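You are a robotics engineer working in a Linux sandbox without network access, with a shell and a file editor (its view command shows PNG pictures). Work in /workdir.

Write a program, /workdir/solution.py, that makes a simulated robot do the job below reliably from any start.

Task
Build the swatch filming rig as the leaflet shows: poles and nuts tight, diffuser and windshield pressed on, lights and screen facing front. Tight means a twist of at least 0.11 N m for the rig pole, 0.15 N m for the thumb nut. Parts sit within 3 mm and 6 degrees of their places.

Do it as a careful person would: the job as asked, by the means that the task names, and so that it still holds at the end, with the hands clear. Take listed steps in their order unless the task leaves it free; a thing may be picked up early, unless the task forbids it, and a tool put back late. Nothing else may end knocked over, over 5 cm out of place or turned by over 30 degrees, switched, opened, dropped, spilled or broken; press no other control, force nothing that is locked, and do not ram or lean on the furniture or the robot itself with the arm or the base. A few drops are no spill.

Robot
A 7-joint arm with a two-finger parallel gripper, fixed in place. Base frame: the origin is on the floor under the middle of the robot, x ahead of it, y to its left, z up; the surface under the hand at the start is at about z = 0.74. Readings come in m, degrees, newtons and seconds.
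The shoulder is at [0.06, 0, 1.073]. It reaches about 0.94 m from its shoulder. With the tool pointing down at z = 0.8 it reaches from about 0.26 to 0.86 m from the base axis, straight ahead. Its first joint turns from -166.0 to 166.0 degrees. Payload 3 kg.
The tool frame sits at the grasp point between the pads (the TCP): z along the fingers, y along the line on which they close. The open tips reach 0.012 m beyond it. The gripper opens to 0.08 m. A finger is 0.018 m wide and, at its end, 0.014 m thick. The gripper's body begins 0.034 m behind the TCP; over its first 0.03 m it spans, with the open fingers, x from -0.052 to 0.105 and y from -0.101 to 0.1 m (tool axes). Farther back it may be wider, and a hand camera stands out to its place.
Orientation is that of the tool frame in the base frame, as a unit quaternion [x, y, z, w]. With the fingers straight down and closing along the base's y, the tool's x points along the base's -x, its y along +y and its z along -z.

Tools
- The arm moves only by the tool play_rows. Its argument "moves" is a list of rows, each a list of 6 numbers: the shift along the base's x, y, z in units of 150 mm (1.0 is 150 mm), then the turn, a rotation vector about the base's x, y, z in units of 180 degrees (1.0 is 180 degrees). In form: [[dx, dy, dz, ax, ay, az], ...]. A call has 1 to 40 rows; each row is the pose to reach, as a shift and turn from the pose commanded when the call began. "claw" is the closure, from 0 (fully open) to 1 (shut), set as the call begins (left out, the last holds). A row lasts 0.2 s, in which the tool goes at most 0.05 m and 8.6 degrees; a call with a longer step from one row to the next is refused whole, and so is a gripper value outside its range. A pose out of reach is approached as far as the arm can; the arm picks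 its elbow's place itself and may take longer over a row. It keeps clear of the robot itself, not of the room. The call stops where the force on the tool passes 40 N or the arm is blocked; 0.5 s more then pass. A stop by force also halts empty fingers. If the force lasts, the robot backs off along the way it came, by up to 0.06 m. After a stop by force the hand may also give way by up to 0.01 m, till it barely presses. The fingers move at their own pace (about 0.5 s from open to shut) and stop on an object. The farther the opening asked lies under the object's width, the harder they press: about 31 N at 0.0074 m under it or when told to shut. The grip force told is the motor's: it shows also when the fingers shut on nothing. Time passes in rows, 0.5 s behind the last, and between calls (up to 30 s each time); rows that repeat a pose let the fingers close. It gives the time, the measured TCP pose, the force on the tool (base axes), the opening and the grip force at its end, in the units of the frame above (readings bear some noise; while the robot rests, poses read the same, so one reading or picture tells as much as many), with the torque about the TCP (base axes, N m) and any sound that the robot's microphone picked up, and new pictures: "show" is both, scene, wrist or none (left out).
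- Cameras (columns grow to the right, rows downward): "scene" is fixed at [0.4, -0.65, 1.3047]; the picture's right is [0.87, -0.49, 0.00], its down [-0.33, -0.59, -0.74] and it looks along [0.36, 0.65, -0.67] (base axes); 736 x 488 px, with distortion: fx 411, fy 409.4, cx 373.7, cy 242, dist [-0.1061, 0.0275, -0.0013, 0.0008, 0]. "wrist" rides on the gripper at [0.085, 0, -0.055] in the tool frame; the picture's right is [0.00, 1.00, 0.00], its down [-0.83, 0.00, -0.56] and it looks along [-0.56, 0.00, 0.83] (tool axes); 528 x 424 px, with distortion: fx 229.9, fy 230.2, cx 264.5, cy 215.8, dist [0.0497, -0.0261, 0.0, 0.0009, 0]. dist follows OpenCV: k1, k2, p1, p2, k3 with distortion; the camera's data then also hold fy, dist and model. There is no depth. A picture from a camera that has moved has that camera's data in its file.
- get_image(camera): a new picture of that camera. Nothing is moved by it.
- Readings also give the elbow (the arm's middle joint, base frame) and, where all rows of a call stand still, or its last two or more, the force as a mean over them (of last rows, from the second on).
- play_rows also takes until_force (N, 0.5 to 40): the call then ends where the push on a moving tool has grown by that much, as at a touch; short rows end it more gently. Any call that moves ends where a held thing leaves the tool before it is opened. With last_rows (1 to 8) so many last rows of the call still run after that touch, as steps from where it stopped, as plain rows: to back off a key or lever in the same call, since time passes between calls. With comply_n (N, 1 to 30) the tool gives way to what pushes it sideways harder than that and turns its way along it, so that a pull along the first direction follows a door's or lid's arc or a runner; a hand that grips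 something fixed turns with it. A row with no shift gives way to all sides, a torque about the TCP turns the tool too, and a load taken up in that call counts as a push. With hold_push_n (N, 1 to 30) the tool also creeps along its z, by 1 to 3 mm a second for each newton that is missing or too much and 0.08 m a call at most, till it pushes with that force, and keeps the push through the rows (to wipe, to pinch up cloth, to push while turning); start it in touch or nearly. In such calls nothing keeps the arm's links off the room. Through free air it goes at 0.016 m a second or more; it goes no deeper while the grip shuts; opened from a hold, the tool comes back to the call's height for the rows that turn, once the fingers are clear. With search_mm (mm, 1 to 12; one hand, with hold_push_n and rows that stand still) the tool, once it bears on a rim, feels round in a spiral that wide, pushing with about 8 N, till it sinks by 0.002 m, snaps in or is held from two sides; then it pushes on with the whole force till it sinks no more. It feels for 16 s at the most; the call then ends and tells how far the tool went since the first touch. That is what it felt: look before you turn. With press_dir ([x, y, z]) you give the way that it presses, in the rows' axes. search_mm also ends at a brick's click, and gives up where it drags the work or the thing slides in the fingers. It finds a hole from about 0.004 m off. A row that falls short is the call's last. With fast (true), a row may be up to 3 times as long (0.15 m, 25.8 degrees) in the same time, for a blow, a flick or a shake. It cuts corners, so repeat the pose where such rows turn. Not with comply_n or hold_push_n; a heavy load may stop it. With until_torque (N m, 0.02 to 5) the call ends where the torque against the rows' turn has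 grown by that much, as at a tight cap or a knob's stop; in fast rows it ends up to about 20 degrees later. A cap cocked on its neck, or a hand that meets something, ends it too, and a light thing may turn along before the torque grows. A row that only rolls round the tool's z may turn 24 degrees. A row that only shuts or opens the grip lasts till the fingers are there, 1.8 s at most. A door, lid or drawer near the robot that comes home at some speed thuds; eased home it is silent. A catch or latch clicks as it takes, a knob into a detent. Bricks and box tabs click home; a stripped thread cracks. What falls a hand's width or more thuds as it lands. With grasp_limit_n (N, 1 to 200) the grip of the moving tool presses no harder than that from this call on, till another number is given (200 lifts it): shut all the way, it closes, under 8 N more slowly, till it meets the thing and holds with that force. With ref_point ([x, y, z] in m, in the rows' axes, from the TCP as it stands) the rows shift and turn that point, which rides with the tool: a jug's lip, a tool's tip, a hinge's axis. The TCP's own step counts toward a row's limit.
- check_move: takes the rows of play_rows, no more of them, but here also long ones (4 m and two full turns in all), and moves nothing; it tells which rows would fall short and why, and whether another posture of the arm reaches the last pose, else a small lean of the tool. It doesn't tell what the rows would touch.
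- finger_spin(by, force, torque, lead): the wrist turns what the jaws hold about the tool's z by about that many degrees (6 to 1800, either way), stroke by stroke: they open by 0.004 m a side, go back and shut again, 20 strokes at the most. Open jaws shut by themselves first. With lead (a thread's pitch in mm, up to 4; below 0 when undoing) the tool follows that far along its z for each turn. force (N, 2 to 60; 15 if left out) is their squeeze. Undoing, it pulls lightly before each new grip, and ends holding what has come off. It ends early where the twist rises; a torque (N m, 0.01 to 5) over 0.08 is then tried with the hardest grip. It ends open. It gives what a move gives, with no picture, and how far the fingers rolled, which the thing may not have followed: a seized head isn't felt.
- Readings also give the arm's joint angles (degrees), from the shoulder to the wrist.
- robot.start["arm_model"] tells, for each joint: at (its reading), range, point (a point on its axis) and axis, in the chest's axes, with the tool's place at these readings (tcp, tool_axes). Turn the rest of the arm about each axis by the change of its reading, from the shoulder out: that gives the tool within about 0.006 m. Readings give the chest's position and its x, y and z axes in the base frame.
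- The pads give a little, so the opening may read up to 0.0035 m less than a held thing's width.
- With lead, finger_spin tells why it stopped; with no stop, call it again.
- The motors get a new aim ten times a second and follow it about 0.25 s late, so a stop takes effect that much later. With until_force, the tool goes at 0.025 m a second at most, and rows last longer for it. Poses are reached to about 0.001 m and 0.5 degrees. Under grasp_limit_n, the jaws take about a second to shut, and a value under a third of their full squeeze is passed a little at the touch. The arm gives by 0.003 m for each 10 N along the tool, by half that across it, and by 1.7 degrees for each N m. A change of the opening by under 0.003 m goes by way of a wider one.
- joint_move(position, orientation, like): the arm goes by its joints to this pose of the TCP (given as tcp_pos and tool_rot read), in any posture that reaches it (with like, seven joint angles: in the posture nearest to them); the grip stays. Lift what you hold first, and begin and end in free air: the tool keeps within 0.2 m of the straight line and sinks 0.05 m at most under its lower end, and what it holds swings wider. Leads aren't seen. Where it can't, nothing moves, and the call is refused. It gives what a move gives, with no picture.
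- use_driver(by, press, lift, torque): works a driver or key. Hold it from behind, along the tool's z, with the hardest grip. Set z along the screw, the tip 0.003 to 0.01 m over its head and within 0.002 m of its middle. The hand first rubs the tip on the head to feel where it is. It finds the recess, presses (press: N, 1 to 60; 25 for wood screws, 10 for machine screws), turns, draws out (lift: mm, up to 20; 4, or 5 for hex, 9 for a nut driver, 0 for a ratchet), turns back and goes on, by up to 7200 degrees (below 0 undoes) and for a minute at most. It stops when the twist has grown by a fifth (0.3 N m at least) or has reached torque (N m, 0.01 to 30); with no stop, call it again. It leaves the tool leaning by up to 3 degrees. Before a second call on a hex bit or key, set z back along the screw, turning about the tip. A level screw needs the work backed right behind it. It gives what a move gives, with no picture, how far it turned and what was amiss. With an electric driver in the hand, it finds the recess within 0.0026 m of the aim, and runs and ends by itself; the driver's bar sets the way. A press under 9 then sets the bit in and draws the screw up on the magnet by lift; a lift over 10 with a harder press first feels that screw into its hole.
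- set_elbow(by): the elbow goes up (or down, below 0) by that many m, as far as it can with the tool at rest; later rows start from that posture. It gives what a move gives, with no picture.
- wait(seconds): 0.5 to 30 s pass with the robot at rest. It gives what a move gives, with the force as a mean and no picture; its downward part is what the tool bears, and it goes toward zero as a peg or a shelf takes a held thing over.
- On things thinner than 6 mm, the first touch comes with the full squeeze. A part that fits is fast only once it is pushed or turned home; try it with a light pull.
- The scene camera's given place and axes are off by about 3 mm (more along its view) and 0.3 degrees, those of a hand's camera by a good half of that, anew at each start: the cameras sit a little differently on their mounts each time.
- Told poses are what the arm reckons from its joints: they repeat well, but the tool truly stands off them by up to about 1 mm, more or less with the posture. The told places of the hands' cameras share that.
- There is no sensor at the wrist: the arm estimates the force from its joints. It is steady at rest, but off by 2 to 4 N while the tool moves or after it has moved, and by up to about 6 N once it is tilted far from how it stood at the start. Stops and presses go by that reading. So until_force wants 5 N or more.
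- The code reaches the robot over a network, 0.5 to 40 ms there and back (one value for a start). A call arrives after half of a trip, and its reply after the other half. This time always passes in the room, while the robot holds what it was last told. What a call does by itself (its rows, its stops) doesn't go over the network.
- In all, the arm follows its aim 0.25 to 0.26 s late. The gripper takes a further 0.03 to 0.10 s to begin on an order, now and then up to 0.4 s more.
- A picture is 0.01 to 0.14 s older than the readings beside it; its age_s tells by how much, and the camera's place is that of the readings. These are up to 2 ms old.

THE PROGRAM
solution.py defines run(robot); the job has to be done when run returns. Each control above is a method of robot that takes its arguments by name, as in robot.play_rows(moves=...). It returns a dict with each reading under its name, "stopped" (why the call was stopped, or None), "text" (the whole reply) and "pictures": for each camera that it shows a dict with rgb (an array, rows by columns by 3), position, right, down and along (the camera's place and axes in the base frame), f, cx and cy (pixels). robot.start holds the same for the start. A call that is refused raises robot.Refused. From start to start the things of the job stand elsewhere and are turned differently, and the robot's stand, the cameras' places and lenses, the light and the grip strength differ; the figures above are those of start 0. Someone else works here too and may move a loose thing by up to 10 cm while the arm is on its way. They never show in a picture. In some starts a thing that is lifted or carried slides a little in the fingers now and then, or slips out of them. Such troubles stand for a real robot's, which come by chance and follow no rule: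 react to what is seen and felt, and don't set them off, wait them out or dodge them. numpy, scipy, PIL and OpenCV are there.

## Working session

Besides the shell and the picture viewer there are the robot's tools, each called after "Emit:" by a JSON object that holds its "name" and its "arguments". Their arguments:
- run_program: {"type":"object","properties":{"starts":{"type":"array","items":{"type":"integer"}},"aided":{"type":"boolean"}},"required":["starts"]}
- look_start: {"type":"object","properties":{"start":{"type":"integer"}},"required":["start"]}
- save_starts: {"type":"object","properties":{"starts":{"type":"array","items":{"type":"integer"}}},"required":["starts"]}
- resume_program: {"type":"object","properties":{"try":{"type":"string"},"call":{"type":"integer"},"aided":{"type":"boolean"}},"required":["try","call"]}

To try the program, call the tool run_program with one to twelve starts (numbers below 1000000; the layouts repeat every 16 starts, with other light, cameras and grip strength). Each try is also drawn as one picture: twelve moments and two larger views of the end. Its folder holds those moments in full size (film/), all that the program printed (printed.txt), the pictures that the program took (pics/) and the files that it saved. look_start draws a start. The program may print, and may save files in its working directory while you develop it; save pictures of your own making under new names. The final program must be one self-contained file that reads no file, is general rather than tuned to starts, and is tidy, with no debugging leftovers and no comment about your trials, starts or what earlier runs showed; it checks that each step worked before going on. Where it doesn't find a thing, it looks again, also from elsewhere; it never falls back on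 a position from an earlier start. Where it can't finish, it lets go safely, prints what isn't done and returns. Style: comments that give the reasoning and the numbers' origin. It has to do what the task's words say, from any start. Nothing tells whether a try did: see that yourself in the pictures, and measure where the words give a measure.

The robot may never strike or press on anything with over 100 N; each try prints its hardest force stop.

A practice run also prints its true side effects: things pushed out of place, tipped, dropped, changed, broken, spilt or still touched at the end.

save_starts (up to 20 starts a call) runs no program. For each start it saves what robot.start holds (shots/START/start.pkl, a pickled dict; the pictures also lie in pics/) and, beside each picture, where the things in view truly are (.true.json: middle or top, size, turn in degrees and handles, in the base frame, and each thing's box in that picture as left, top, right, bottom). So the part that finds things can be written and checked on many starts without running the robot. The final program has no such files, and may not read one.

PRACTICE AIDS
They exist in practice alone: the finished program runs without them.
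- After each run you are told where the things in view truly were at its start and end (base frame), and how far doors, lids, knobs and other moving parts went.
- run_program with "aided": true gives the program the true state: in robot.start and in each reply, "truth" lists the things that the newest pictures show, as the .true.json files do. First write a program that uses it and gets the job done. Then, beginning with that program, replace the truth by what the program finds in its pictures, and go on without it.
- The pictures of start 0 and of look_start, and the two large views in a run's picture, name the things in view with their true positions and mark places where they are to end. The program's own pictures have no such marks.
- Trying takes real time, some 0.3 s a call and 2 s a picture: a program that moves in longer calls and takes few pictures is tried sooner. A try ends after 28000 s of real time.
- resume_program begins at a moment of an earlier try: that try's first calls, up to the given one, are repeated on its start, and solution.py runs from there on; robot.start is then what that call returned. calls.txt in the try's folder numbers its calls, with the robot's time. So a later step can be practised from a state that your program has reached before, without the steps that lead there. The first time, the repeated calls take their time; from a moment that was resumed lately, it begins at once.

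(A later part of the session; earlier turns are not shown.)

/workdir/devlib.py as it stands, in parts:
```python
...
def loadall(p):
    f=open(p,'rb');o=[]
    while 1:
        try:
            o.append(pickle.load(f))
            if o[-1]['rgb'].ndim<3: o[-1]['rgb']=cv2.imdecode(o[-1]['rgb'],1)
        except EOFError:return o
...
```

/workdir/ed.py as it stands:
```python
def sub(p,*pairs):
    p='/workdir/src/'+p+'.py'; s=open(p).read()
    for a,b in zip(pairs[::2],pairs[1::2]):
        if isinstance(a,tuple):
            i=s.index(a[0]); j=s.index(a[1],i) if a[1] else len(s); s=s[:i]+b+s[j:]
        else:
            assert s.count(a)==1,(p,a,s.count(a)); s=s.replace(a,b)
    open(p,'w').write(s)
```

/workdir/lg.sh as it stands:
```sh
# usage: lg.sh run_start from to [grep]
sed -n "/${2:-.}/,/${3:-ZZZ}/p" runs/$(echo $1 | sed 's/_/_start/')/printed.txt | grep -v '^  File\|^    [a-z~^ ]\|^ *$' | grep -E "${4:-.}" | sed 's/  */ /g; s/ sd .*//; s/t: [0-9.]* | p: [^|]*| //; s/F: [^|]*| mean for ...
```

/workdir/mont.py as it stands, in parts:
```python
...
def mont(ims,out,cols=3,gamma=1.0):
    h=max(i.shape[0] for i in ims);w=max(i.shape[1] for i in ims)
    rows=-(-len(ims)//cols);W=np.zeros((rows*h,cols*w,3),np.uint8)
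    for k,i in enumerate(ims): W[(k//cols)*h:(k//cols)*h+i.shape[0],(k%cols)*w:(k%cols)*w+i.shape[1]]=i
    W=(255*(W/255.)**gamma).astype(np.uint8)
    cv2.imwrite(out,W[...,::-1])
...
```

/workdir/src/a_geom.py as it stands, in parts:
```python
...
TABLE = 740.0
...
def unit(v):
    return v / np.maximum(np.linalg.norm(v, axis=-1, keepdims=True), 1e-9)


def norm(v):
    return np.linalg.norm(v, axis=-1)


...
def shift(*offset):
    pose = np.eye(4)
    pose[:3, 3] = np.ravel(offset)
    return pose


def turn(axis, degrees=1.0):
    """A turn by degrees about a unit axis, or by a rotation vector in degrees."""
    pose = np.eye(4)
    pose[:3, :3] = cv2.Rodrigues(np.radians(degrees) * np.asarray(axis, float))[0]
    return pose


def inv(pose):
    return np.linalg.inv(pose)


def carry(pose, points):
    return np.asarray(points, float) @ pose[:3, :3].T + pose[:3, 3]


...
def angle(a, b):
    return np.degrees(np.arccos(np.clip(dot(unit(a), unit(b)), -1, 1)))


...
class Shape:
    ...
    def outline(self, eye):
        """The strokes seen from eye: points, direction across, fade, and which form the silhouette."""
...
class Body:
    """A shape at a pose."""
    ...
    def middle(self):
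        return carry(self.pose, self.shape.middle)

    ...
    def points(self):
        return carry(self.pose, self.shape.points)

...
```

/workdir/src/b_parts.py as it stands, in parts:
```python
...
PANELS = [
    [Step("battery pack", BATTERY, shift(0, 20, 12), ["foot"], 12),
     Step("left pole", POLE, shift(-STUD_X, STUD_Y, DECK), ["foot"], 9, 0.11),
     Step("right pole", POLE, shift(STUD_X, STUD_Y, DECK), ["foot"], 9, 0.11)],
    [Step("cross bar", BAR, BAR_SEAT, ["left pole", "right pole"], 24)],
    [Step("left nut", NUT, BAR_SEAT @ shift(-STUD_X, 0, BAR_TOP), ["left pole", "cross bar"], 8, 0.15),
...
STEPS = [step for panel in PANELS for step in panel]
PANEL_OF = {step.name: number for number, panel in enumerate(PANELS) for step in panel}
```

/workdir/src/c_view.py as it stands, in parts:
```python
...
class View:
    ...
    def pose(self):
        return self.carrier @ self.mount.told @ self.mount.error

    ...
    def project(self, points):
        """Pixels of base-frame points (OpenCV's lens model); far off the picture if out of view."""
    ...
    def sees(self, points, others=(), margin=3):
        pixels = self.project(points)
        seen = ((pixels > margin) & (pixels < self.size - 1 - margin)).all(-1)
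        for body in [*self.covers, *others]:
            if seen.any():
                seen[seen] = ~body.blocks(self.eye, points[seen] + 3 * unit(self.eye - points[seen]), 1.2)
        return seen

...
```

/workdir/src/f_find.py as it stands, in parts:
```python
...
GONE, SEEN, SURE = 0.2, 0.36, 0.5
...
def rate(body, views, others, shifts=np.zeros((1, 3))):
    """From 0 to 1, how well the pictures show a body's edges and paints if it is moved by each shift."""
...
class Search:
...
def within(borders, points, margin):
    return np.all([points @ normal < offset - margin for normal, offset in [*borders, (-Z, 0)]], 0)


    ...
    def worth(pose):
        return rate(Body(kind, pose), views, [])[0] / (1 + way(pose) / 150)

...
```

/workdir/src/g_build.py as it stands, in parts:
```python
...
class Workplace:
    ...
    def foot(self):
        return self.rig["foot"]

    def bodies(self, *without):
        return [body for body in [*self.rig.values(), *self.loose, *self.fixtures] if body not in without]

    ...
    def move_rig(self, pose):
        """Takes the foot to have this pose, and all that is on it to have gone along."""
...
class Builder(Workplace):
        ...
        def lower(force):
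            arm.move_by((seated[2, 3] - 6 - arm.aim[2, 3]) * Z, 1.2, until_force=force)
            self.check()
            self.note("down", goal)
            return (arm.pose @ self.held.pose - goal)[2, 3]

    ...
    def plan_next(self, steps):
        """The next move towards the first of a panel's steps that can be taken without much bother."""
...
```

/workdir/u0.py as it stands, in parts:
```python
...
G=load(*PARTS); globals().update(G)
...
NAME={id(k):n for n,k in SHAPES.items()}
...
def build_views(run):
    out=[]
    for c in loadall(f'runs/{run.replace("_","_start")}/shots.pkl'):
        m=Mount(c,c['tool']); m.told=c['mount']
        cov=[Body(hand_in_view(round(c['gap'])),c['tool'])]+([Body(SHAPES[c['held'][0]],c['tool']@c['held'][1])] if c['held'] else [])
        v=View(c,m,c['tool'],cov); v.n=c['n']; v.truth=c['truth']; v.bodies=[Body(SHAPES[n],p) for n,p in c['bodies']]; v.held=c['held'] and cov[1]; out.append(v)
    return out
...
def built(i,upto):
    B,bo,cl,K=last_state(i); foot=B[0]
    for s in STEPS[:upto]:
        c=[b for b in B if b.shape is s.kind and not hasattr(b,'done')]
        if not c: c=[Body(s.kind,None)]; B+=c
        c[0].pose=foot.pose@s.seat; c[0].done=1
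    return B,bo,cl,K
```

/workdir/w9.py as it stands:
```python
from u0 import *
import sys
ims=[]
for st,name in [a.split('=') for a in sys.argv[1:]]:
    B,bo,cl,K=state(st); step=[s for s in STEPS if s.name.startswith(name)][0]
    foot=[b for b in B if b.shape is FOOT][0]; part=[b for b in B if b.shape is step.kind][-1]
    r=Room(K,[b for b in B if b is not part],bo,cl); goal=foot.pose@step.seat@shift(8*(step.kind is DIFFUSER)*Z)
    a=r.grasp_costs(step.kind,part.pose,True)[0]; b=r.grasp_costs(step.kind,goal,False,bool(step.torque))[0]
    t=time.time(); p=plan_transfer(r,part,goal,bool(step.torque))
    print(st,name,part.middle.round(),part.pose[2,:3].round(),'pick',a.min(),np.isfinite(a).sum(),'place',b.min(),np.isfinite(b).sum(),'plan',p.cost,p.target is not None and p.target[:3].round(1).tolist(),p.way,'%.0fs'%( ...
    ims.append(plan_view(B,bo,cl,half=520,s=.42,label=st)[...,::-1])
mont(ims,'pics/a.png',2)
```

```bash
cd /workdir; cat src/d_arm.py
```

```text
# ----------------------------------------------------------------------------- the arm

DOWN = np.diag([-1.0, 1.0, -1.0, 1.0])      # fingers down, the camera looking along +x
FULL_GAP = 80.0
# The links' lengths, read off arm_model, and the elbow's angle when the wrist is farthest out.
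UPPER_ARM, FOREARM, ELBOW_ASIDE, WRIST_ASIDE, WRIST_BACK = 316.0, 384.0, 82.5, 88.0, 207.0
STRETCHED = 26.8


@functools.cache
def hand_shape(gap):
    """The hand in the tool frame: four blocks for the fingers, then the body, camera and flange."""
    fingers = [Box(width, (side * (gap / 2 + inner), side * (gap / 2 + outer)), z)
               for width, inner, outer, z in ((18, 0, 15, (-6, 12)), (21, 6, 25, (-34, -6))) for side in (-1, 1)]
    return Shape(*fingers, Box(34, 204, (-50, -34)), Box(54, 208, (-100, -50)), Box((-52, 0), 44, (-100, -44)),
                 Box((68, 112), 44, (-90, -44)), Box((0, 85), 30, (-105, -70)), Box((-88, 45), 90, (-165, -100)),
                 step=100)


@functools.cache
def hand_in_view(gap):
    return Shape(*hand_shape(gap).solids[:6], step=100)


class Kinematics:
    """The arm's geometry, worked out for many postures (rows of seven joint angles) at once."""

    def __init__(self, start):
        model, chest = start["arm_model"], 1000 * np.array(start["chest position"])
        self.zero, self.limits = np.array(model["at"]), np.array(model["range"]).T
        self.points, self.axes = chest + 1000 * np.array(model["point"]), unit(np.array(model["axis"]))
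        self.tool = told_pose(start)
        self.shoulder = self.points[0]

    def forward(self, postures):
        """The tool's poses, and each joint's point and axis."""
        link, points, axes = np.tile(np.eye(4), (len(postures), 1, 1)), [], []
        for point, axis, change in zip(self.points, self.axes, np.radians(postures - self.zero).T):
            points.append(link[:, :3, :3] @ point + link[:, :3, 3])
            axes.append(link[:, :3, :3] @ axis)
            twist = np.zeros((4, 4))
            twist[:3, :3], twist[:3, 3] = np.cross(np.eye(3), axis), np.cross(point, axis)
            change = change[:, None, None]
            link = link @ (np.eye(4) + np.sin(change) * twist + (1 - np.cos(change)) * (twist @ twist))
        return link @ self.tool, np.stack(points, 1), np.stack(axes, 1)

    def linearised(self, postures, poses):
        """The Jacobians and what is missing to the poses; 300 mm count as much as a radian."""
        tool, points, axes = self.forward(postures)
        jacobian = np.concatenate([np.cross(axes, tool[:, None, :3, 3] - points) / 300, axes], 2)
        spin = np.cross(tool[:, :3, :3], poses[:, :3, :3], axis=1).sum(2) / 2
        return jacobian.transpose(0, 2, 1), np.hstack([(poses - tool)[:, :3, 3] / 300, spin])

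    def follow(self, poses, near, spared=()):
        """Postures for the poses near the given ones, with their ease; a spared joint moves little."""
        poses = np.reshape(poses, (-1, 4, 4))
        postures = np.zeros((len(poses), 7)) + near
        tool = self.forward(postures)[0]
        postures[:, 6] += bearing((tool.transpose(0, 2, 1) @ poses)[:, :2, 0])
        give = np.where(np.isin(np.arange(7), spared), 0.05, 1)[:, None]
        busy = np.arange(len(poses))
        for _ in range(25):
            jacobian, error = self.linearised(postures[busy], poses[busy])
            back = give * jacobian.transpose(0, 2, 1)
            step = np.degrees(back @ np.linalg.solve(jacobian @ back + 2e-3 * np.eye(6), error[..., None]))[..., 0]
            postures[busy] += step / np.maximum(np.abs(step).max(1, keepdims=True) / 20, 1)
            postures[:, :6] = np.clip(postures[:, :6], *self.limits[:, :6])
            postures[:, 3] = np.maximum(postures[:, 3], STRETCHED)
            busy = busy[norm(error) > 2e-4]
            if not len(busy):
                break
        middle = self.limits[:, 6].mean()
        postures[:, 6] = middle + wrap(postures[:, 6] - middle)
        reached = np.abs(self.forward(postures)[0] - poses).max(1) @ [40, 40, 40, 1] < 0.8
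        return postures, np.where(reached, self.ease(postures), -1)

    def every_posture(self, poses):
        """All postures for each pose, by steps of the last joint; NaN where there is none."""
        x, y, ahead, tcp = (poses[:, None, :3, k] for k in range(4))
        roll = np.radians(np.repeat(spread(*self.limits[:, 6], 7), 2))[:, None]
        side = np.cos(roll) * y + np.sin(roll) * x
        out = np.cross(ahead, side)
        span = tcp - WRIST_BACK * ahead - WRIST_ASIDE * out - self.shoulder
        upper, lower = np.hypot([UPPER_ARM, FOREARM], ELBOW_ASIDE)
        with np.errstate(invalid="ignore"):
            elbow = np.radians(STRETCHED) + np.arccos((dot(span, span) - upper ** 2 - lower ** 2) / (2 * upper * lower))
            along = FOREARM + UPPER_ARM * np.cos(elbow) + ELBOW_ASIDE * np.sin(elbow)
            pitch = np.arctan2(dot(span, out), dot(span, ahead)) + np.resize([-1, 1], len(roll)) * np.arccos(
                along / np.hypot(dot(span, out), dot(span, ahead)))
        forearm = np.cos(pitch)[..., None] * ahead + np.sin(pitch)[..., None] * out
        under = unit(along[..., None] * forearm - span)
        hinge = np.cross(forearm, under)
        up = np.cos(elbow)[..., None] * forearm - np.sin(elbow)[..., None] * under
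        lean = np.cross(Z, up)
        lean = unit(lean) * np.sign(dot(lean, hinge))[..., None]

        def about(axis, a, b):
            return np.arctan2(dot(axis, np.cross(a, b)), dot(a, b))

        return np.degrees(np.stack(np.broadcast_arrays(
            about(Z, Y, lean), about(lean, Z, up), about(up, lean, hinge), elbow, about(forearm, hinge, side),
            pitch, roll[:, 0]), -1))

    def ease(self, postures):
        """1 or more well inside the arm's range, 0 at a joint's end or at full stretch."""
        room = np.minimum(postures - self.limits[0], self.limits[1] - postures) / [20, 15, 20, 10, 15, 15, 15]
        return np.nan_to_num(np.minimum(room.min(-1), (postures[..., 3] - STRETCHED) / 30), nan=-1)

    def inverse(self, poses):
        """Postures and their ease: elbow straight up where that will do, else swung aside."""
        poses = np.reshape(poses, (-1, 4, 4))
        toward = bearing(poses[:, :3, 3] - WRIST_BACK * poses[:, :3, 2] - self.shoulder)
        postures, ease = self.follow(poses, np.outer(toward, np.eye(7)[0]) + [0, 25, 0, 85, 0, 60, 0], spared=2)
        hard = np.flatnonzero(ease < 0.6)
        others = self.every_posture(poses[hard])
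        aside = np.abs(np.sin(np.radians(others[..., 1])) * np.sin(np.radians(others[..., 2])))
        easy = np.minimum(self.ease(others), 0.9) * np.nan_to_num(1 - 0.7 * aside ** 2 - np.abs(others[..., 4]) / 1000)
        for k, options, rated in zip(hard, others, easy):
            if rated.max() > max(ease[k], 0):
                postures[k], ease[k] = options[rated.argmax()], rated.max()
        return postures, ease

    def balls(self, postures):
        """Centres and radii of balls that hold the forearm and the wrist."""
        _, points, axes = self.forward(postures)
        wrist, forearm, side, tool = points[:, 5], axes[:, 4], axes[:, 5], axes[:, 6]
        head = points[:, 6] + dot(wrist - points[:, 6], tool)[:, None] * tool
        centres = [head - 30 * tool, head + 20 * tool, wrist, wrist + 75 * side, wrist + 80 * side - 70 * forearm,
                   wrist + 60 * side - 140 * forearm, *[wrist - back * forearm for back in (200, 260, 320, 384)]]
        return np.stack(centres, 1), np.array([55, 52, 58, 58, 45, 45, 62, 62, 65, 70])


def told_pose(reply):
    pose = shift(1000 * np.array(reply["tcp_pos"]))
    pose[:3, :3] = Rotation.from_quat(reply["tool_rot"]).as_matrix()
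    return pose


def line(start, end, step=45.0, turn_step=8.0):
    """Poses along a straight move, within what one row may do (50 mm, 8.6 degrees)."""
    offset, rotation = difference(start, end)
    count = int(np.ceil(max(norm(offset) / step, norm(rotation) / turn_step, 1)))
    return [nudged(start, offset * k / count, rotation * k / count) for k in range(1, count + 1)]


class Arm:
    """The robot's controls in this program's units. aim is the pose last commanded."""

    def __init__(self, robot):
        self.robot, self.snapped = robot, False
        self.take(robot.start)
        self.aim = self.pose

    def take(self, reply):
        self.reply = reply
        self.snapped |= "snap" in reply["text"]
        self.pose = told_pose(reply)
        self.gap = 1000 * reply["finger_gap"]
        self.joints = np.array(reply["joint angles"])

    def arrived(self, pose):
        offset, rotation = difference(self.pose, pose)
        there = not self.reply["stopped"] and norm(offset) < 4 and norm(rotation) < 2.5
        self.aim = pose if there else self.pose
        return there

    def play(self, poses, gap=None, **options):
        """Goes through the poses; tells whether the arm got to the end of them."""
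        if gap is not None:
            options["claw"] = float(np.clip(1 - gap / FULL_GAP, 0, 1))
        for first in range(0, len(poses), 40):
            part = poses[first:first + 40]
            rows = [(np.concatenate(difference(self.aim, pose)) / np.repeat([150, 180], 3)).tolist() for pose in part]
            self.take(self.robot.play_rows(moves=rows, **options))
            if not self.arrived(part[-1]):
                return False
        return True

    def swing(self, pose, posture):
        """Goes to a pose by the joints, ending in the given posture."""
        try:
            self.take(self.robot.joint_move(
                position=(pose[:3, 3] / 1000).tolist(), like=posture.tolist(),
                orientation=Rotation.from_matrix(pose[:3, :3]).as_quat().tolist()))
        except self.robot.Refused:
            return False
        return self.arrived(pose)

    def spin(self, degrees, torque, force):
        """Screws on what is between the fingers (M6, so 1 mm a turn); returns why it stopped, if it did."""
        self.take(self.robot.finger_spin(by=degrees, force=force, torque=torque, lead=1.0))
        self.aim = self.pose
        return self.reply["stopped"]

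    def move(self, pose, step=45.0, **options):
        return self.play(line(self.aim, pose, step), **options)

    def move_by(self, offset, step=45.0, **options):
        return self.move(shift(offset) @ self.aim, step, **options)

    def stay(self, rows=1, **options):
        return self.play([self.aim] * rows, **options)
```

```bash
cd /workdir; cat > k1.py <<'E'
import glob,re,numpy as np
for p in sorted(glob.glob('runs/0[23]*/printed.txt')):
    seen=set()
    for l in open(p):
        if 'TRUE MOVE' not in l: continue
        m=re.match(r'\s*TRUE MOVE (\d+) ([a-z\' ]+?) \[(.*?)\] \[(.*?)\] (\S+) tcp \[(.*?)\]',l)
        if not m: continue
        a,b,t=(np.array(m[k].split(),float) for k in (3,4,6))
        d=np.linalg.norm(a-b)
        if 15<d<115 and abs(a[2]-b[2])<8 and np.linalg.norm(t-b)>70 and m[2] not in seen and m[2]!='rig foot' and float(m[5])<10: print(p[5:16],m[1],m[2],a.round(),(b-a).round(),round(d))
        seen.add(m[2])
E
python3 k1.py
```

```text
027_start51 257 thumb nut [ 452. -317.  747.] [  12. -104.    0.] 105
034_start74 272 thumb nut [574. 159. 747.] [ 53. -37.   0.] 65
037_start81 551 diffuser ring [728. 281. 745.] [-23. -88.   0.] 91
037_start87 458 foam windshield [722. 196. 757.] [-22.  30.   0.] 37
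037_start88 153 cross bar [727. -42. 748.] [ 24. -44.   0.] 50
```

```bash
cd /workdir; PYTHONPATH=. python3 - <<'E'
from ed import sub
sub('b_parts',"for x, cost in ((30, 1), (60, 5))]])","for x, cost in ((30, 1), (60, 5), (95, 14))]])")
E
python3 w9.py 037_88:283=cross
cat > v6.py <<'E'
# offline: random displacements of one part; args seed:layouts
from u0 import *
exec(open('src/g_build.py').read(),G)
def builder(i,first):
    B,bo,cl,K=built(i,first); b=G['Builder'].__new__(G['Builder']); foot=B[0]
    b.kinematics,b.borders,b.clutter,b.squeeze,b.laid_aside=K,bo,cl,0,[]
    b.rig={'foot':foot}; done=[x for x in B if hasattr(x,'done')]
    for s in STEPS[:first]: b.rig[s.name]=min([x for x in done if x.shape is s.kind],key=lambda x:norm(x.pose-foot.pose@s.seat).sum())
    kinds=[s.kind for s in STEPS]; b.loose=[x for x in B if x.shape in kinds and x not in done]; b.fixtures=[x for x in B[1:] if x.shape not in kinds]
    b.take_stock=lambda *a:None
    if i==3: b.surveyed=False; b.move_rig(shift(6,-37,0)@foot.pose)
    return b
def case(i,first,seed):
    b=builder(i,first); s=STEPS[first]; R=np.random.default_rng([i,first,seed])
    part=[x for x in b.loose if x.shape is s.kind][0]
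    if part.points[:,2].min()>TABLE+2: return None,None
    others=np.concatenate([x.points for x in b.bodies(part)]+[b.clutter]); T=KDTree(others[:,:2])
    for _ in range(200):
        way=R.uniform(30,100)*turn(Z,R.uniform(0,360))[:3,0]; P=part.points+way
        if T.query(P[:,:2])[0].min()>8 and within(b.borders,P,15).all() and norm((part.middle+way)[:2])<max(880,norm(part.middle[:2])): part.pose=shift(way)@part.pose; return b,way
    return None,None
def play(b,first):
    out=''; panel=PANELS[PANEL_OF[STEPS[first].name]]
    for _ in range(10):
        left=[s for s in panel if s.name not in b.rig]
        if STEPS[first].name in b.rig: return out
        try: p,s,part=b.plan_next(left)
        except Trouble as e: return out+' !!'
        out+=' %s %.1f'%(NAME[id(part.shape)][:4].lower(),p.cost)+('r' if p.grasp is not None and not np.allclose(p.grasp,p.tool) else '')+'q'*(b.squeeze//2)+'/%.0f'%angle((part.pose@p.tool)[:3,2],-Z)
        if p.way is not None: part.pose=(shift(p.way-5*unit(p.way))@part.pose if p.target is None else p.target); out+='S'
        elif p.target is not None: part.pose=p.target; out+='>'
        else: part.pose=b.foot.pose@s.seat; b.loose.remove(part); b.rig[s.name]=part
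    return out+' !!loop'
if __name__=='__main__':
  for a in sys.argv[1:]:
    a=list(map(int,a.split(':')))
    for i,first,seed in [a] if len(a)==3 else [(i,f,a[0]) for i in range(16) for f in (0,2,3,5,7,9,10,11,12)]:
        t=time.time(); b,way=case(i,first,seed)
        if b: print(f'{i}:{first}:{seed}',way[:2].round(),play(b,first),'%.0fs'%(time.time()-t),flush=True)
E
export OMP_NUM_THREADS=1 OPENBLAS_NUM_THREADS=1; nohup nice -n 15 python3 v6.py 0 1 > cov.txt 2>&1 &
sleep 45; cat cov.txt
```

```text
037_88:283 cross [ 766. -118.  748.] [ 0. -0.  1.] pick inf 0 place 0.021967416488017047 954 plan 26.20320955568744 [[-0.5, -0.9, 0.0, 380.0], [0.9, -0.5, 0.0, -580.0], [0.0, 0.0, 1.0, 740.0]] None 19s foot [609. -39. 755.] -84 was [612. -39. 756.]
0:0:0 [-9. 74.]  batt 0.5/22 1s
0:2:0 [-29.  21.]  pole 0.3/0 6s
0:3:0 [-21.  48.]  bar 0.1/0 3s
0:5:0 [-54. -17.]  nut 1.0/0 2s
0:7:0 [  6. -32.]  micr 0.0/0 7s
0:9:0 [69. -7.]  wind 0.3/7 7s
0:10:0 [18. 62.]  ring 4.7/7 1s
0:11:0 [-19.  25.]  diff 2.2/0 2s
0:12:0 [-41. -44.]  remo 7.2/23> remo 2.0/60 4s
1:0:0 [-46.  24.]  batt 2.7/8 1s
1:2:0 [-56.  26.]  pole 0.0/0 5s
```

```bash
cd /workdir; grep -l slide_in_hand *.py | grep -v solution; cat sh.py; sh lg.sh 037_81 "STEP shutter" "ZZZ" "pick|slide|held true|Trying|down [0-9]|STEP" 150 | head -60
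```

```text
w7.py
import sys,glob
from devlib import *; from mont import mont,up
ims=[]
for a in sys.argv[2:]:
    r,ns=a.split(':'); S={c['n']:c for c in loadall(glob.glob(f'runs/{r.replace("_","_start")}/shots.pkl')[0])}
    for n in ns.split(','):
        c=S[min(S,key=lambda k:abs(k-int(n)))]; im=np.ascontiguousarray(c['rgb']); cv2.putText(im,f"{r}:{c['n']}",(4,16),0,0.5,(0,255,0)); ims.append(im)
mont(ims,'pics/a.png',int(sys.argv[1]),0.7)
STEP shutter remote 622 1592.9 02:29:35
 pick shutter remote 622 cost 9.2 tilt 38 gap 44 [-11. 9. 42.] [-27. 57. 3. 78. 51. 43. 73.] None [ 440. -400. 740.]
 look 637 held true-est [ 7.18 -1.51 4.83] tilt 3 est 0 gap 9.7
 look 642 held true-est [ 7.24 -0.87 5.78] tilt 2 est 0 gap 9.5
 look 644 held true-est [ 7.54 -1.03 5.38] tilt 2 est 0 gap 9.5
 slide shutter remote 0.19 0.18 0.57 way 16.9 [-2.1 0.1 8.1] [ -0. -16.1 0. ]
 look 649 held true-est [14.75 -1.09 -2.25] tilt 18 est 0 gap 9.7
 look 651 held true-est [14.47 -1.29 -2.29] tilt 18 est 0 gap 9.7
 slide shutter remote 0.27 0.40 0.68 way 1.8 [ 1.5 0. -1. ] [ 0. -1.1 0. ]
 look 654 held true-est [13.74 -1.25 -1.23] tilt 19 est 0 gap 9.7
 look 656 held true-est [13.8 -0.25 -1.14] tilt 19 est 0 gap 9.5
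 slide shutter remote 0.63 0.71 0.71 way 0.1 [-0. 0. 0.] [0. 0.1 0. ]
STEP shutter remote 662 1654.3 02:30:26
 pick shutter remote 662 cost 2.2 tilt 60 gap 42 [ 0. -3. 38.] [-58. 59. 1. 76. 27. 99. 23.] None False
Trying again: the shutter remote doesn't show as it was thought to stand.
STEP shutter remote 687 1701.3 02:30:59
 pick shutter remote 687 cost 2.2 tilt 60 gap 42 [ 0. 3. 38.] [ -33. 33. -4. 128. -128. 46. -15.] None False
 look 701 held true-est [-0.15 0.17 0.09] tilt 0 est 0 gap 29.4
 look 709 held true-est [-0.02 -0.02 0.08] tilt 0 est 0 gap 29.4
 look 711 held true-est [ 0.13 -0.33 -0.47] tilt 0 est 0 gap 29.4
 slide shutter remote 0.51 0.52 0.63 way 7.1 [ 1.4 -0. 0.6] [-0. 8.4 0. ]
 look 714 held true-est [-2.66 0.23 -1.88] tilt 8 est 0 gap 29.4
 look 716 held true-est [-2.5 0.23 -2.5 ] tilt 9 est 0 gap 29.4
 slide shutter remote 0.61 0.67 0.66 way 1.2 [ 0.8 0.1 -0.7] [-0. 0.3 0. ]
 down 719 [-0.44 -0.4 16.87] [0.13 0.23 0.12] F: [2.1, 0.5, 3.1] | gap: 0.0294 | row 3: FORCE
 look 720 held true-est [-2.24 0.27 -1.69] tilt 9 est 0 gap 29.4
 down 723 [ 0.76 0.46 17.02] [ 0.08 -0.38 -0.04] F: [2.7, 0.3, 1.5] | gap: 0.0294 | row 3: FORCE
 look 724 held true-est [-2.29 0.16 -1.56] tilt 8 est 0 gap 29.4
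 down 727 [-0.63 -0.35 16.87] [-0.39 0.23 -0.13] F: [2.8, -0.4, 2.7] | gap: 0.0294 | row 4: FORCE
 look 728 held true-est [-2.75 0.54 -2.31] tilt 9 est 0 gap 29.4
 down 731 [ 0.36 0.85 16.87] [ 0.07 0.23 -0.04] F: [3.8, 0.3, 2.4] | gap: 0.0294 | row 3: FORCE
 look 732 held true-est [-2.74 0.54 -2.32] tilt 9 est 0 gap 29.4
 down 735 [-0.31 -0.54 17.01] [ 0.08 -0.28 -0.04] F: [3.0, 0.2, 0.7] | gap: 0.0294 | row 3: FORCE
 look 736 held true-est [-2.27 0.16 -1.54] tilt 8 est 0 gap 29.4
 down 739 [-0.44 0.72 16.87] [0.17 0.24 0.01] F: [2.3, 1.2, 1.2] | gap: 0.0294 | row 4: FORCE
 look 740 held true-est [-2.24 0.38 -1.69] tilt 9 est 0 gap 29.4
 down 743 [ 0.59 -0.34 16.91] [ 0.08 -0.28 -0.04] F: [1.3, 0.7, 2.4] | gap: 0.0294 | row 3: FORCE
 look 744 held true-est [-2.75 0.34 -2.32] tilt 8 est 0 gap 29.4
 down 747 [ 2.07 0.05 16.67] [-0.39 0.23 -0.13] F: [0.6, 0.4, 2.1] | gap: 0.0294 | row 5: FORCE
 look 748 held true-est [-3.17 -0.06 -1.57] tilt 9 est 0 gap 29.4
 down 751 [-2.01 -0.4 17.31] [ 0.08 -0.28 0.48] F: [1.4, 0.7, 1.7] | gap: 0.0294 | row 3: FORCE
 look 752 held true-est [-2.7 0.26 -1.6 ] tilt 8 est 0 gap 29.4
 down 755 [ 1.63 1.18 16.78] [ 0.12 0.13 -0.14] F: [2.7, 0.9, 2.0] | gap: 0.0294 | row 4: FORCE
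 look 756 held true-est [-2.8 -0.16 -2.54] tilt 9 est 0 gap 29.4
 down 759 [-1.77 -1.02 17.28] [ 0.12 0.13 -0.14] F: [1.0, 0.6, 3.0] | gap: 0.0294 | row 4: FORCE
 look 760 held true-est [-2.94 -0.35 -1.91] tilt 9 est 0 gap 29.4
 down 763 [-0.91 0.76 16.91] [ 0.08 -0.28 -0.04] F: [0.7, -1.0, 1.2] | gap: 0.0294 | row 3: FORCE
 look 764 held true-est [-2.44 0.45 -1.93] tilt 8 est 0 gap 29.4
 down 767 [ 0.47 -0.7 16.67] [-0.34 0.23 0.02] F: [2.5, 0.8, 2.6] | gap: 0.0294 | row 4: FORCE
 look 768 held true-est [-2.02 0.17 -1.73] tilt 9 est 0 gap 29.4
 down 771 [ 0.66 1.58 17.07] [ 0.12 0.23 -0.14] F: [2.0, -1.1, 2.4] | gap: 0.0294 | row 3: FORCE
 look 772 held true-est [-2.46 0.26 -1.64] tilt 9 est 0 gap 29.4
 down 775 [ 0.09 -1.4 16.91] [ 0.08 -0.28 0.48] F: [1.6, -0.4, 3.3] | gap: 0.0294 | row 4: FORCE
 look 776 held true-est [-2.44 0.26 -1.92] tilt 8 est 0 gap 29.4
 down 779 [-1.11 1.36 16.91] [ 0.08 -0.28 -0.04] F: [2.6, 0.8, 0.5] | gap: 0.0294 | row 3: FORCE
 look 780 held true-est [-2.31 0.05 -1.76] tilt 8 est 0 gap 29.4
 down 783 [ 1.07 -1.28 16.87] [-0.29 0.23 -0.08] F: [1.5, 1.0, 2.9] | gap: 0.0294 | row 5: FORCE
 look 784 held true-est [-2.54 -0.43 -2.07] tilt 9 est 0 gap 29.4
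 down 787 [-0.04 1.26 16.88] [ 0.07 0.08 -0.04] F: [3.0, 0.9, 2.6] | gap: 0.0294 | row 4: FORCE
 look 788 held true-est [-2.45 -0.05 -1.94] tilt 9 est 0 gap 29.4
```

```bash
cd /workdir; cat w7.py; cat > k2.py <<'E'
from u0 import *
ims=[]
def draw(v,b,im,s,o,col):
    pts,ac,fade,outer=b.shape.outline(carry(inv(b.pose),v.eye)); P=carry(b.pose,pts); seen=v.sees(P,[]).all(1)
    for p in v.project(P[seen]).reshape(-1,2): cv2.circle(im,tuple(((p-o+.5)*s).astype(int).tolist()),1,col,-1)
for a in sys.argv[1:]:
    r,ns=a.split(':'); ns=list(map(int,ns.split(',')))
    import u0; S=[c for c in loadall(f'runs/{r.replace("_","_start")}/shots.pkl') if c['n'] in ns]; u0.loadall=lambda p:S
    for v in build_views(r):
        b=v.held; v.covers=v.covers[:1]; c=v.project(b.middle); o=(c-60).astype(int); s=4
        im=cv2.resize((np.clip(v.rgb[o[1]:o[1]+120,o[0]:o[0]+120]*.8,0,1)**.8*255).astype(np.uint8),None,fx=s,fy=s,interpolation=cv2.INTER_CUBIC)
        draw(v,b,im,s,o,(255,0,0)); ims.append(im)
mont(ims,'pics/a.png',3)
E
python3 k2.py 037_81:701,709,711,637,642,644
```

```text
from u0 import *
import itertools
for r in sys.argv[1:]:
    S=loadall(f'runs/{r.replace("_","_start")}/shots.pkl')
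    for k,grp in itertools.groupby(S,lambda c:c['held'] and c['held'][0]):
        grp=list(grp)
        if not k: continue
        def mk(c):
            m=Mount(c,c['tool']); m.told=c['mount']; return View(c,m,np.eye(4),[Body(hand_in_view(round(c['gap'])),np.eye(4))])
        L=[c for c in grp if c.get('by')=='bring'][:2]
        if len(L)<2: continue
        H=Body(SHAPES[k],grp[0]['held'][1] if k!='MICROPHONE' else L[1]['held'][1]); downs=[-grp[0]['tool'][2,:3],-L[0]['tool'][2,:3]]; downs=downs[:1+(angle(*downs)>20)]
        def tr(c):
            b=Body(H.shape,c['tool']@H.pose); T=[t for t in c['truth'] if t['name']==H.shape.name]
            if not T: return np.full(4,np.nan)
            t=min(T,key=lambda t:norm(1000*np.array(t['centre'])-b.middle)); return np.r_[(1000*np.array(t['centre'])-b.middle)@c['tool'][:3,:3],t['tilt']-angle(b.pose[:3,2],Z)]
        t=time.time(); print(r,L[0]['n'],'true',(tr(L[1])-tr(grp[0])).round(),end='')
        ch=slide_in_hand(H,mk(grp[0]),list(map(mk,L)),downs)
        if ch is not None: print('      ==> MOVED',(carry(ch,H.middle)-H.middle).round(1),'%.0fs'%(time.time()-t))
```

View /workdir/pics/a.png

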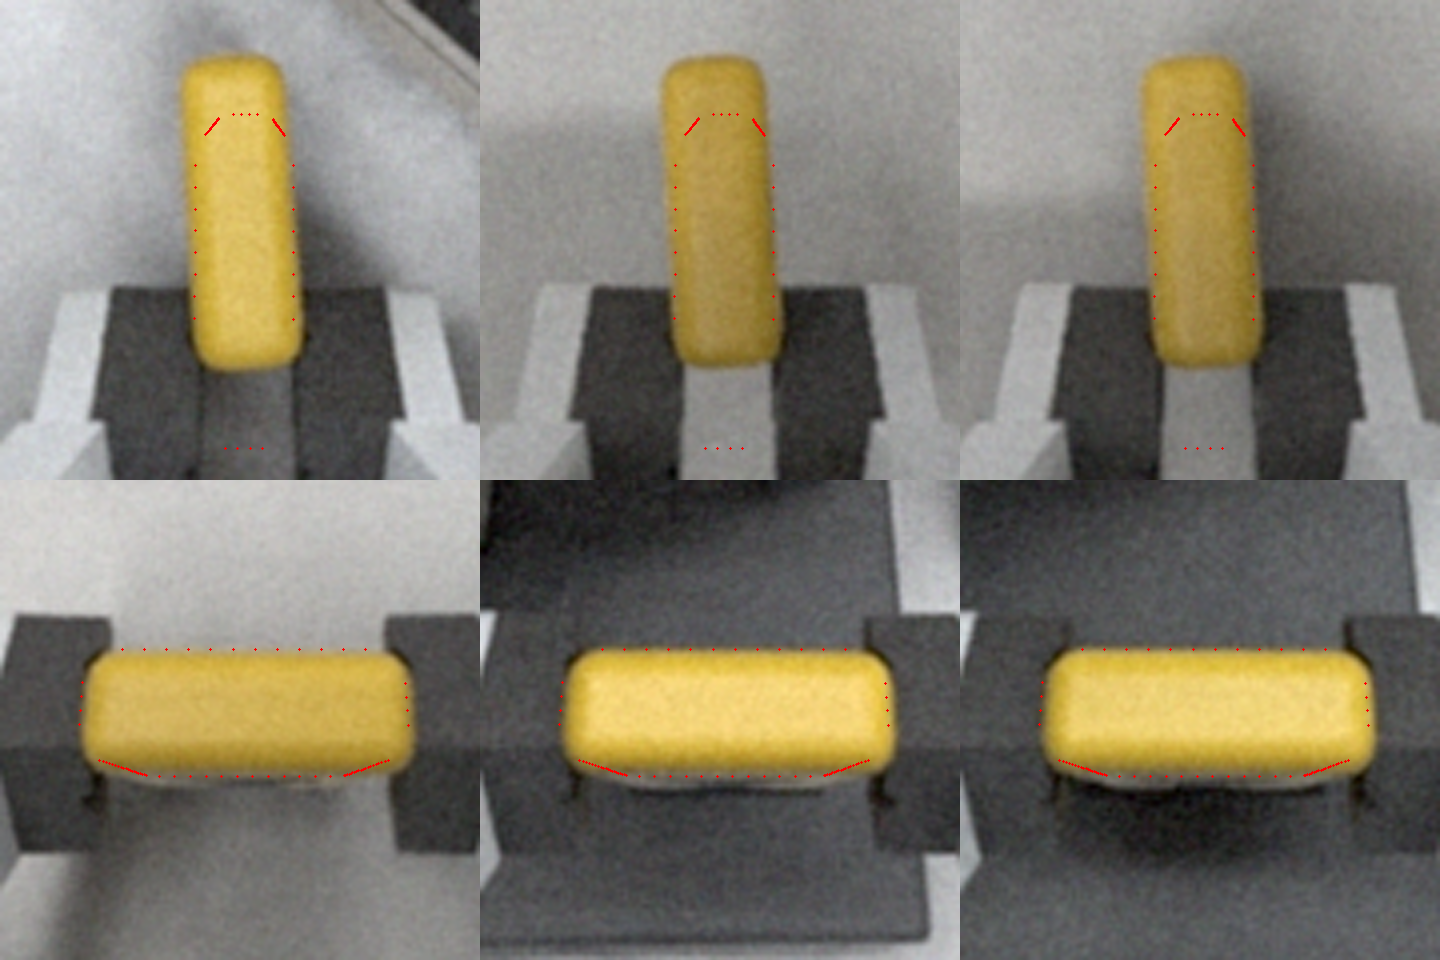

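```bash
cd /workdir; PYTHONPATH=. python3 - <<'E'
from ed import sub
sub('f_find',
"""    def worth(pose):
        return rate(Body(kind, pose), views, [])[0] / (1 + way(pose) / 150)
""","""    def worth(pose, these=views):
        return rate(Body(kind, pose), these, [])[0] / (1 + way(pose) / 150)
""",
"""    starts = [shift(by * down)""","""    as_planned = worth(before, [first]) > SEEN
    # The shutting fingers may have pushed it aside.
    downs = downs if as_planned else [*downs, X, -X]
    starts = [shift(by * down)""",
"""0.15 * worth(before) + 0.03
""","""0.15 * worth(before) + 0.03
    # What would fit the first picture better as well is a fault of the model.
    margin += as_planned * max(worth(now, [first]) - worth(before, [first]), 0)
""",
'''"%.2f %.2f %.2f way %.1f" % (rate(Body(kind, before), [first], [])[0],''','''"%.2f %.2f / %.2f %.2f way %.1f" % (worth(before, [first]), worth(now, [first]),''')
E
export OMP_NUM_THREADS=1; timeout 560 python3 w7.py 037_81 037_85 037_87 > o3.txt; grep -B1 MOVED o3.txt | grep -v '^--' | sed 's/  */ /g'; wc -l o3.txt; grep -c . cov.txt; grep '!!' cov.txt
```

```text
037_81 642 true [ 0. 0. 1. -1.] slide shutter remote 0.19 0.51 / 0.18 0.57 way 16.9 [-2.1 0.1 8.1] [ -0. -16.1 0. ]
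 ==> MOVED [-8.2 0.1 7.3] 1s
037_85 743 true [ 3. -0. 3. -0.] slide shutter remote 0.58 0.28 / 0.32 0.65 way 4.4 [ 2.9 -0.1 2.5] [ 0. 1.4 -0. ]
 ==> MOVED [ 3.3 -0.1 2.2] 0s
037_87 619 true [-8. 0. 3. 10.] slide shutter remote 0.24 0.34 / 0.22 0.58 way 11.5 [ 1.6 0. 10.9] [ 0. -1.1 -0. ]
 ==> MOVED [ 1.2 0. 10.9] 1s
037_87 727 true [ 1. -2. -0. -0.] slide phone 0.46 0.41 / 0.57 0.77 way 1.9 [ 0.7 -0. -0.3] [-0. 0.5 -0. ]
 ==> MOVED [ 1.1 0. -0.5] 0s
56 o3.txt
28
```

```bash
cd /workdir; PYTHONPATH=. python3 - <<'E'
from ed import sub
sub('f_find',"[*downs, X, -X]","[*downs, *np.cross(downs[0], [Y, -Y])]")
E
sed -i 's/        if not k: continue/        if not k or k!=os.environ.get("K",k): continue/' w7.py
export OMP_NUM_THREADS=1; K=REMOTE timeout 560 python3 w7.py 037_81 037_87 | sed 's/  */ /g';  sh lg.sh 037_87 "STEP shutter" "ZZZ" "pick|slide|held true|Trying|STEP" 150 | head -12; python3 k2.py 037_87:614,619,621; cat cov.txt | tail -n +12
```

```text
037_81 642 true [ 0. 0. 1. -1.] slide shutter remote 0.19 0.60 / 0.18 0.60 way 9.1 [ 4.8 -0.1 5.3] [ 0.1 2.7 -0. ]
 ==> MOVED [ 5.8 -0.1 5.3] 1s
037_81 709 true [ 0. -0. -1. -0.] slide shutter remote 0.51 0.56 / 0.52 0.63 way 7.1 [ 1.4 -0. 0.6] [-0. 8.4 0. ]
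037_81 862 true [ 1. -0. -0. -0.] slide shutter remote 0.51 0.52 / 0.64 0.72 way 7.3 [0.5 0.1 1.8] [0. 8.5 0. ]
037_87 619 true [-8. 0. 3. 10.] slide shutter remote 0.24 0.34 / 0.22 0.58 way 11.5 [ 1.6 0. 10.9] [ 0. -1.1 -0. ]
 ==> MOVED [ 1.2 0. 10.9] 1s
037_87 689 true [-0. -1. 1. -0.] slide shutter remote 0.58 0.57 / 0.61 0.61 way 0.8 [-0.3 0. 0.2] [0. 1.1 0. ]
STEP shutter remote 598 1531.0 02:28:42
 pick shutter remote 598 cost 10.6 tilt 37 gap 44 [ 6. 5. 42.] [ -12. 83. 45. 57. -45. 22. -195.] None [220. 540. 740.]
 look 614 held true-est [ 7.45 -0.55 5.8 ] tilt 1 est 0 gap 9.9
 look 619 held true-est [ 0.1 -1.09 8.59] tilt 12 est 0 gap 9.9
 look 621 held true-est [-0.37 -0.4 8.68] tilt 11 est 0 gap 9.9
 slide shutter remote 0.24 0.22 0.58 way 11.5 [ 1.6 0. 10.9] [ 0. -1.1 -0. ]
 look 624 held true-est [-0.78 -0.43 -1.77] tilt 10 est 0 gap 9.9
 look 626 held true-est [-1.52 -0.23 -2.61] tilt 10 est 0 gap 9.9
 slide shutter remote 0.55 0.60 0.70 way 6.4 [-3.8 0.1 4.9] [-0. -0.3 0. ]
STEP shutter remote 632 1582.6 02:29:22
 pick shutter remote 632 cost 3.6 tilt 38 gap 42 [ 0. 2. 52.] [ 66. 31. 10. 120. 142. 9. -158.] None False
 look 646 held true-est [ 0.92 0.59 -0.08] tilt 0 est 0 gap 29.8
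1:3:0 [20. 23.]  bar 10.6r/10> bar 0.1/0 9s
1:5:0 [ 50. -28.]  nut 0.4/0 2s
1:7:0 [-41. -37.]  micr 0.0/0 7s
1:9:0 [-78.  -3.]  wind 0.0/0 8s
1:10:0 [-35.  41.]  ring 10.1/30 3s
1:11:0 [-34.  -0.]  diff 5.9/0 2s
1:12:0 [ 7. 32.]  remo 14.5r/37> remo 4.4/38 8s
2:0:0 [-14.  46.]  batt 0.1/7 1s
2:2:0 [ 49. -75.]  pole 0.0/0 5s
2:3:0 [-55.  -2.]  bar 0.2/0 2s
2:5:0 [-38. -79.]  nut 0.4/0 2s
2:7:0 [  2. -38.]  micr 0.5/7 6s
2:9:0 [-54.  37.]  wind 0.0/0 8s
2:10:0 [ 48. -34.]  ring 7.0/0 1s
2:11:0 [ 29. -27.]  diff 6.5/7 2s
2:12:0 [87.  4.]  remo 3.2/53 1s
3:0:0 [ 3. 36.]  batt 0.3/0 1s
3:2:0 [ -1. -32.]  pole 0.0/0 7s
```

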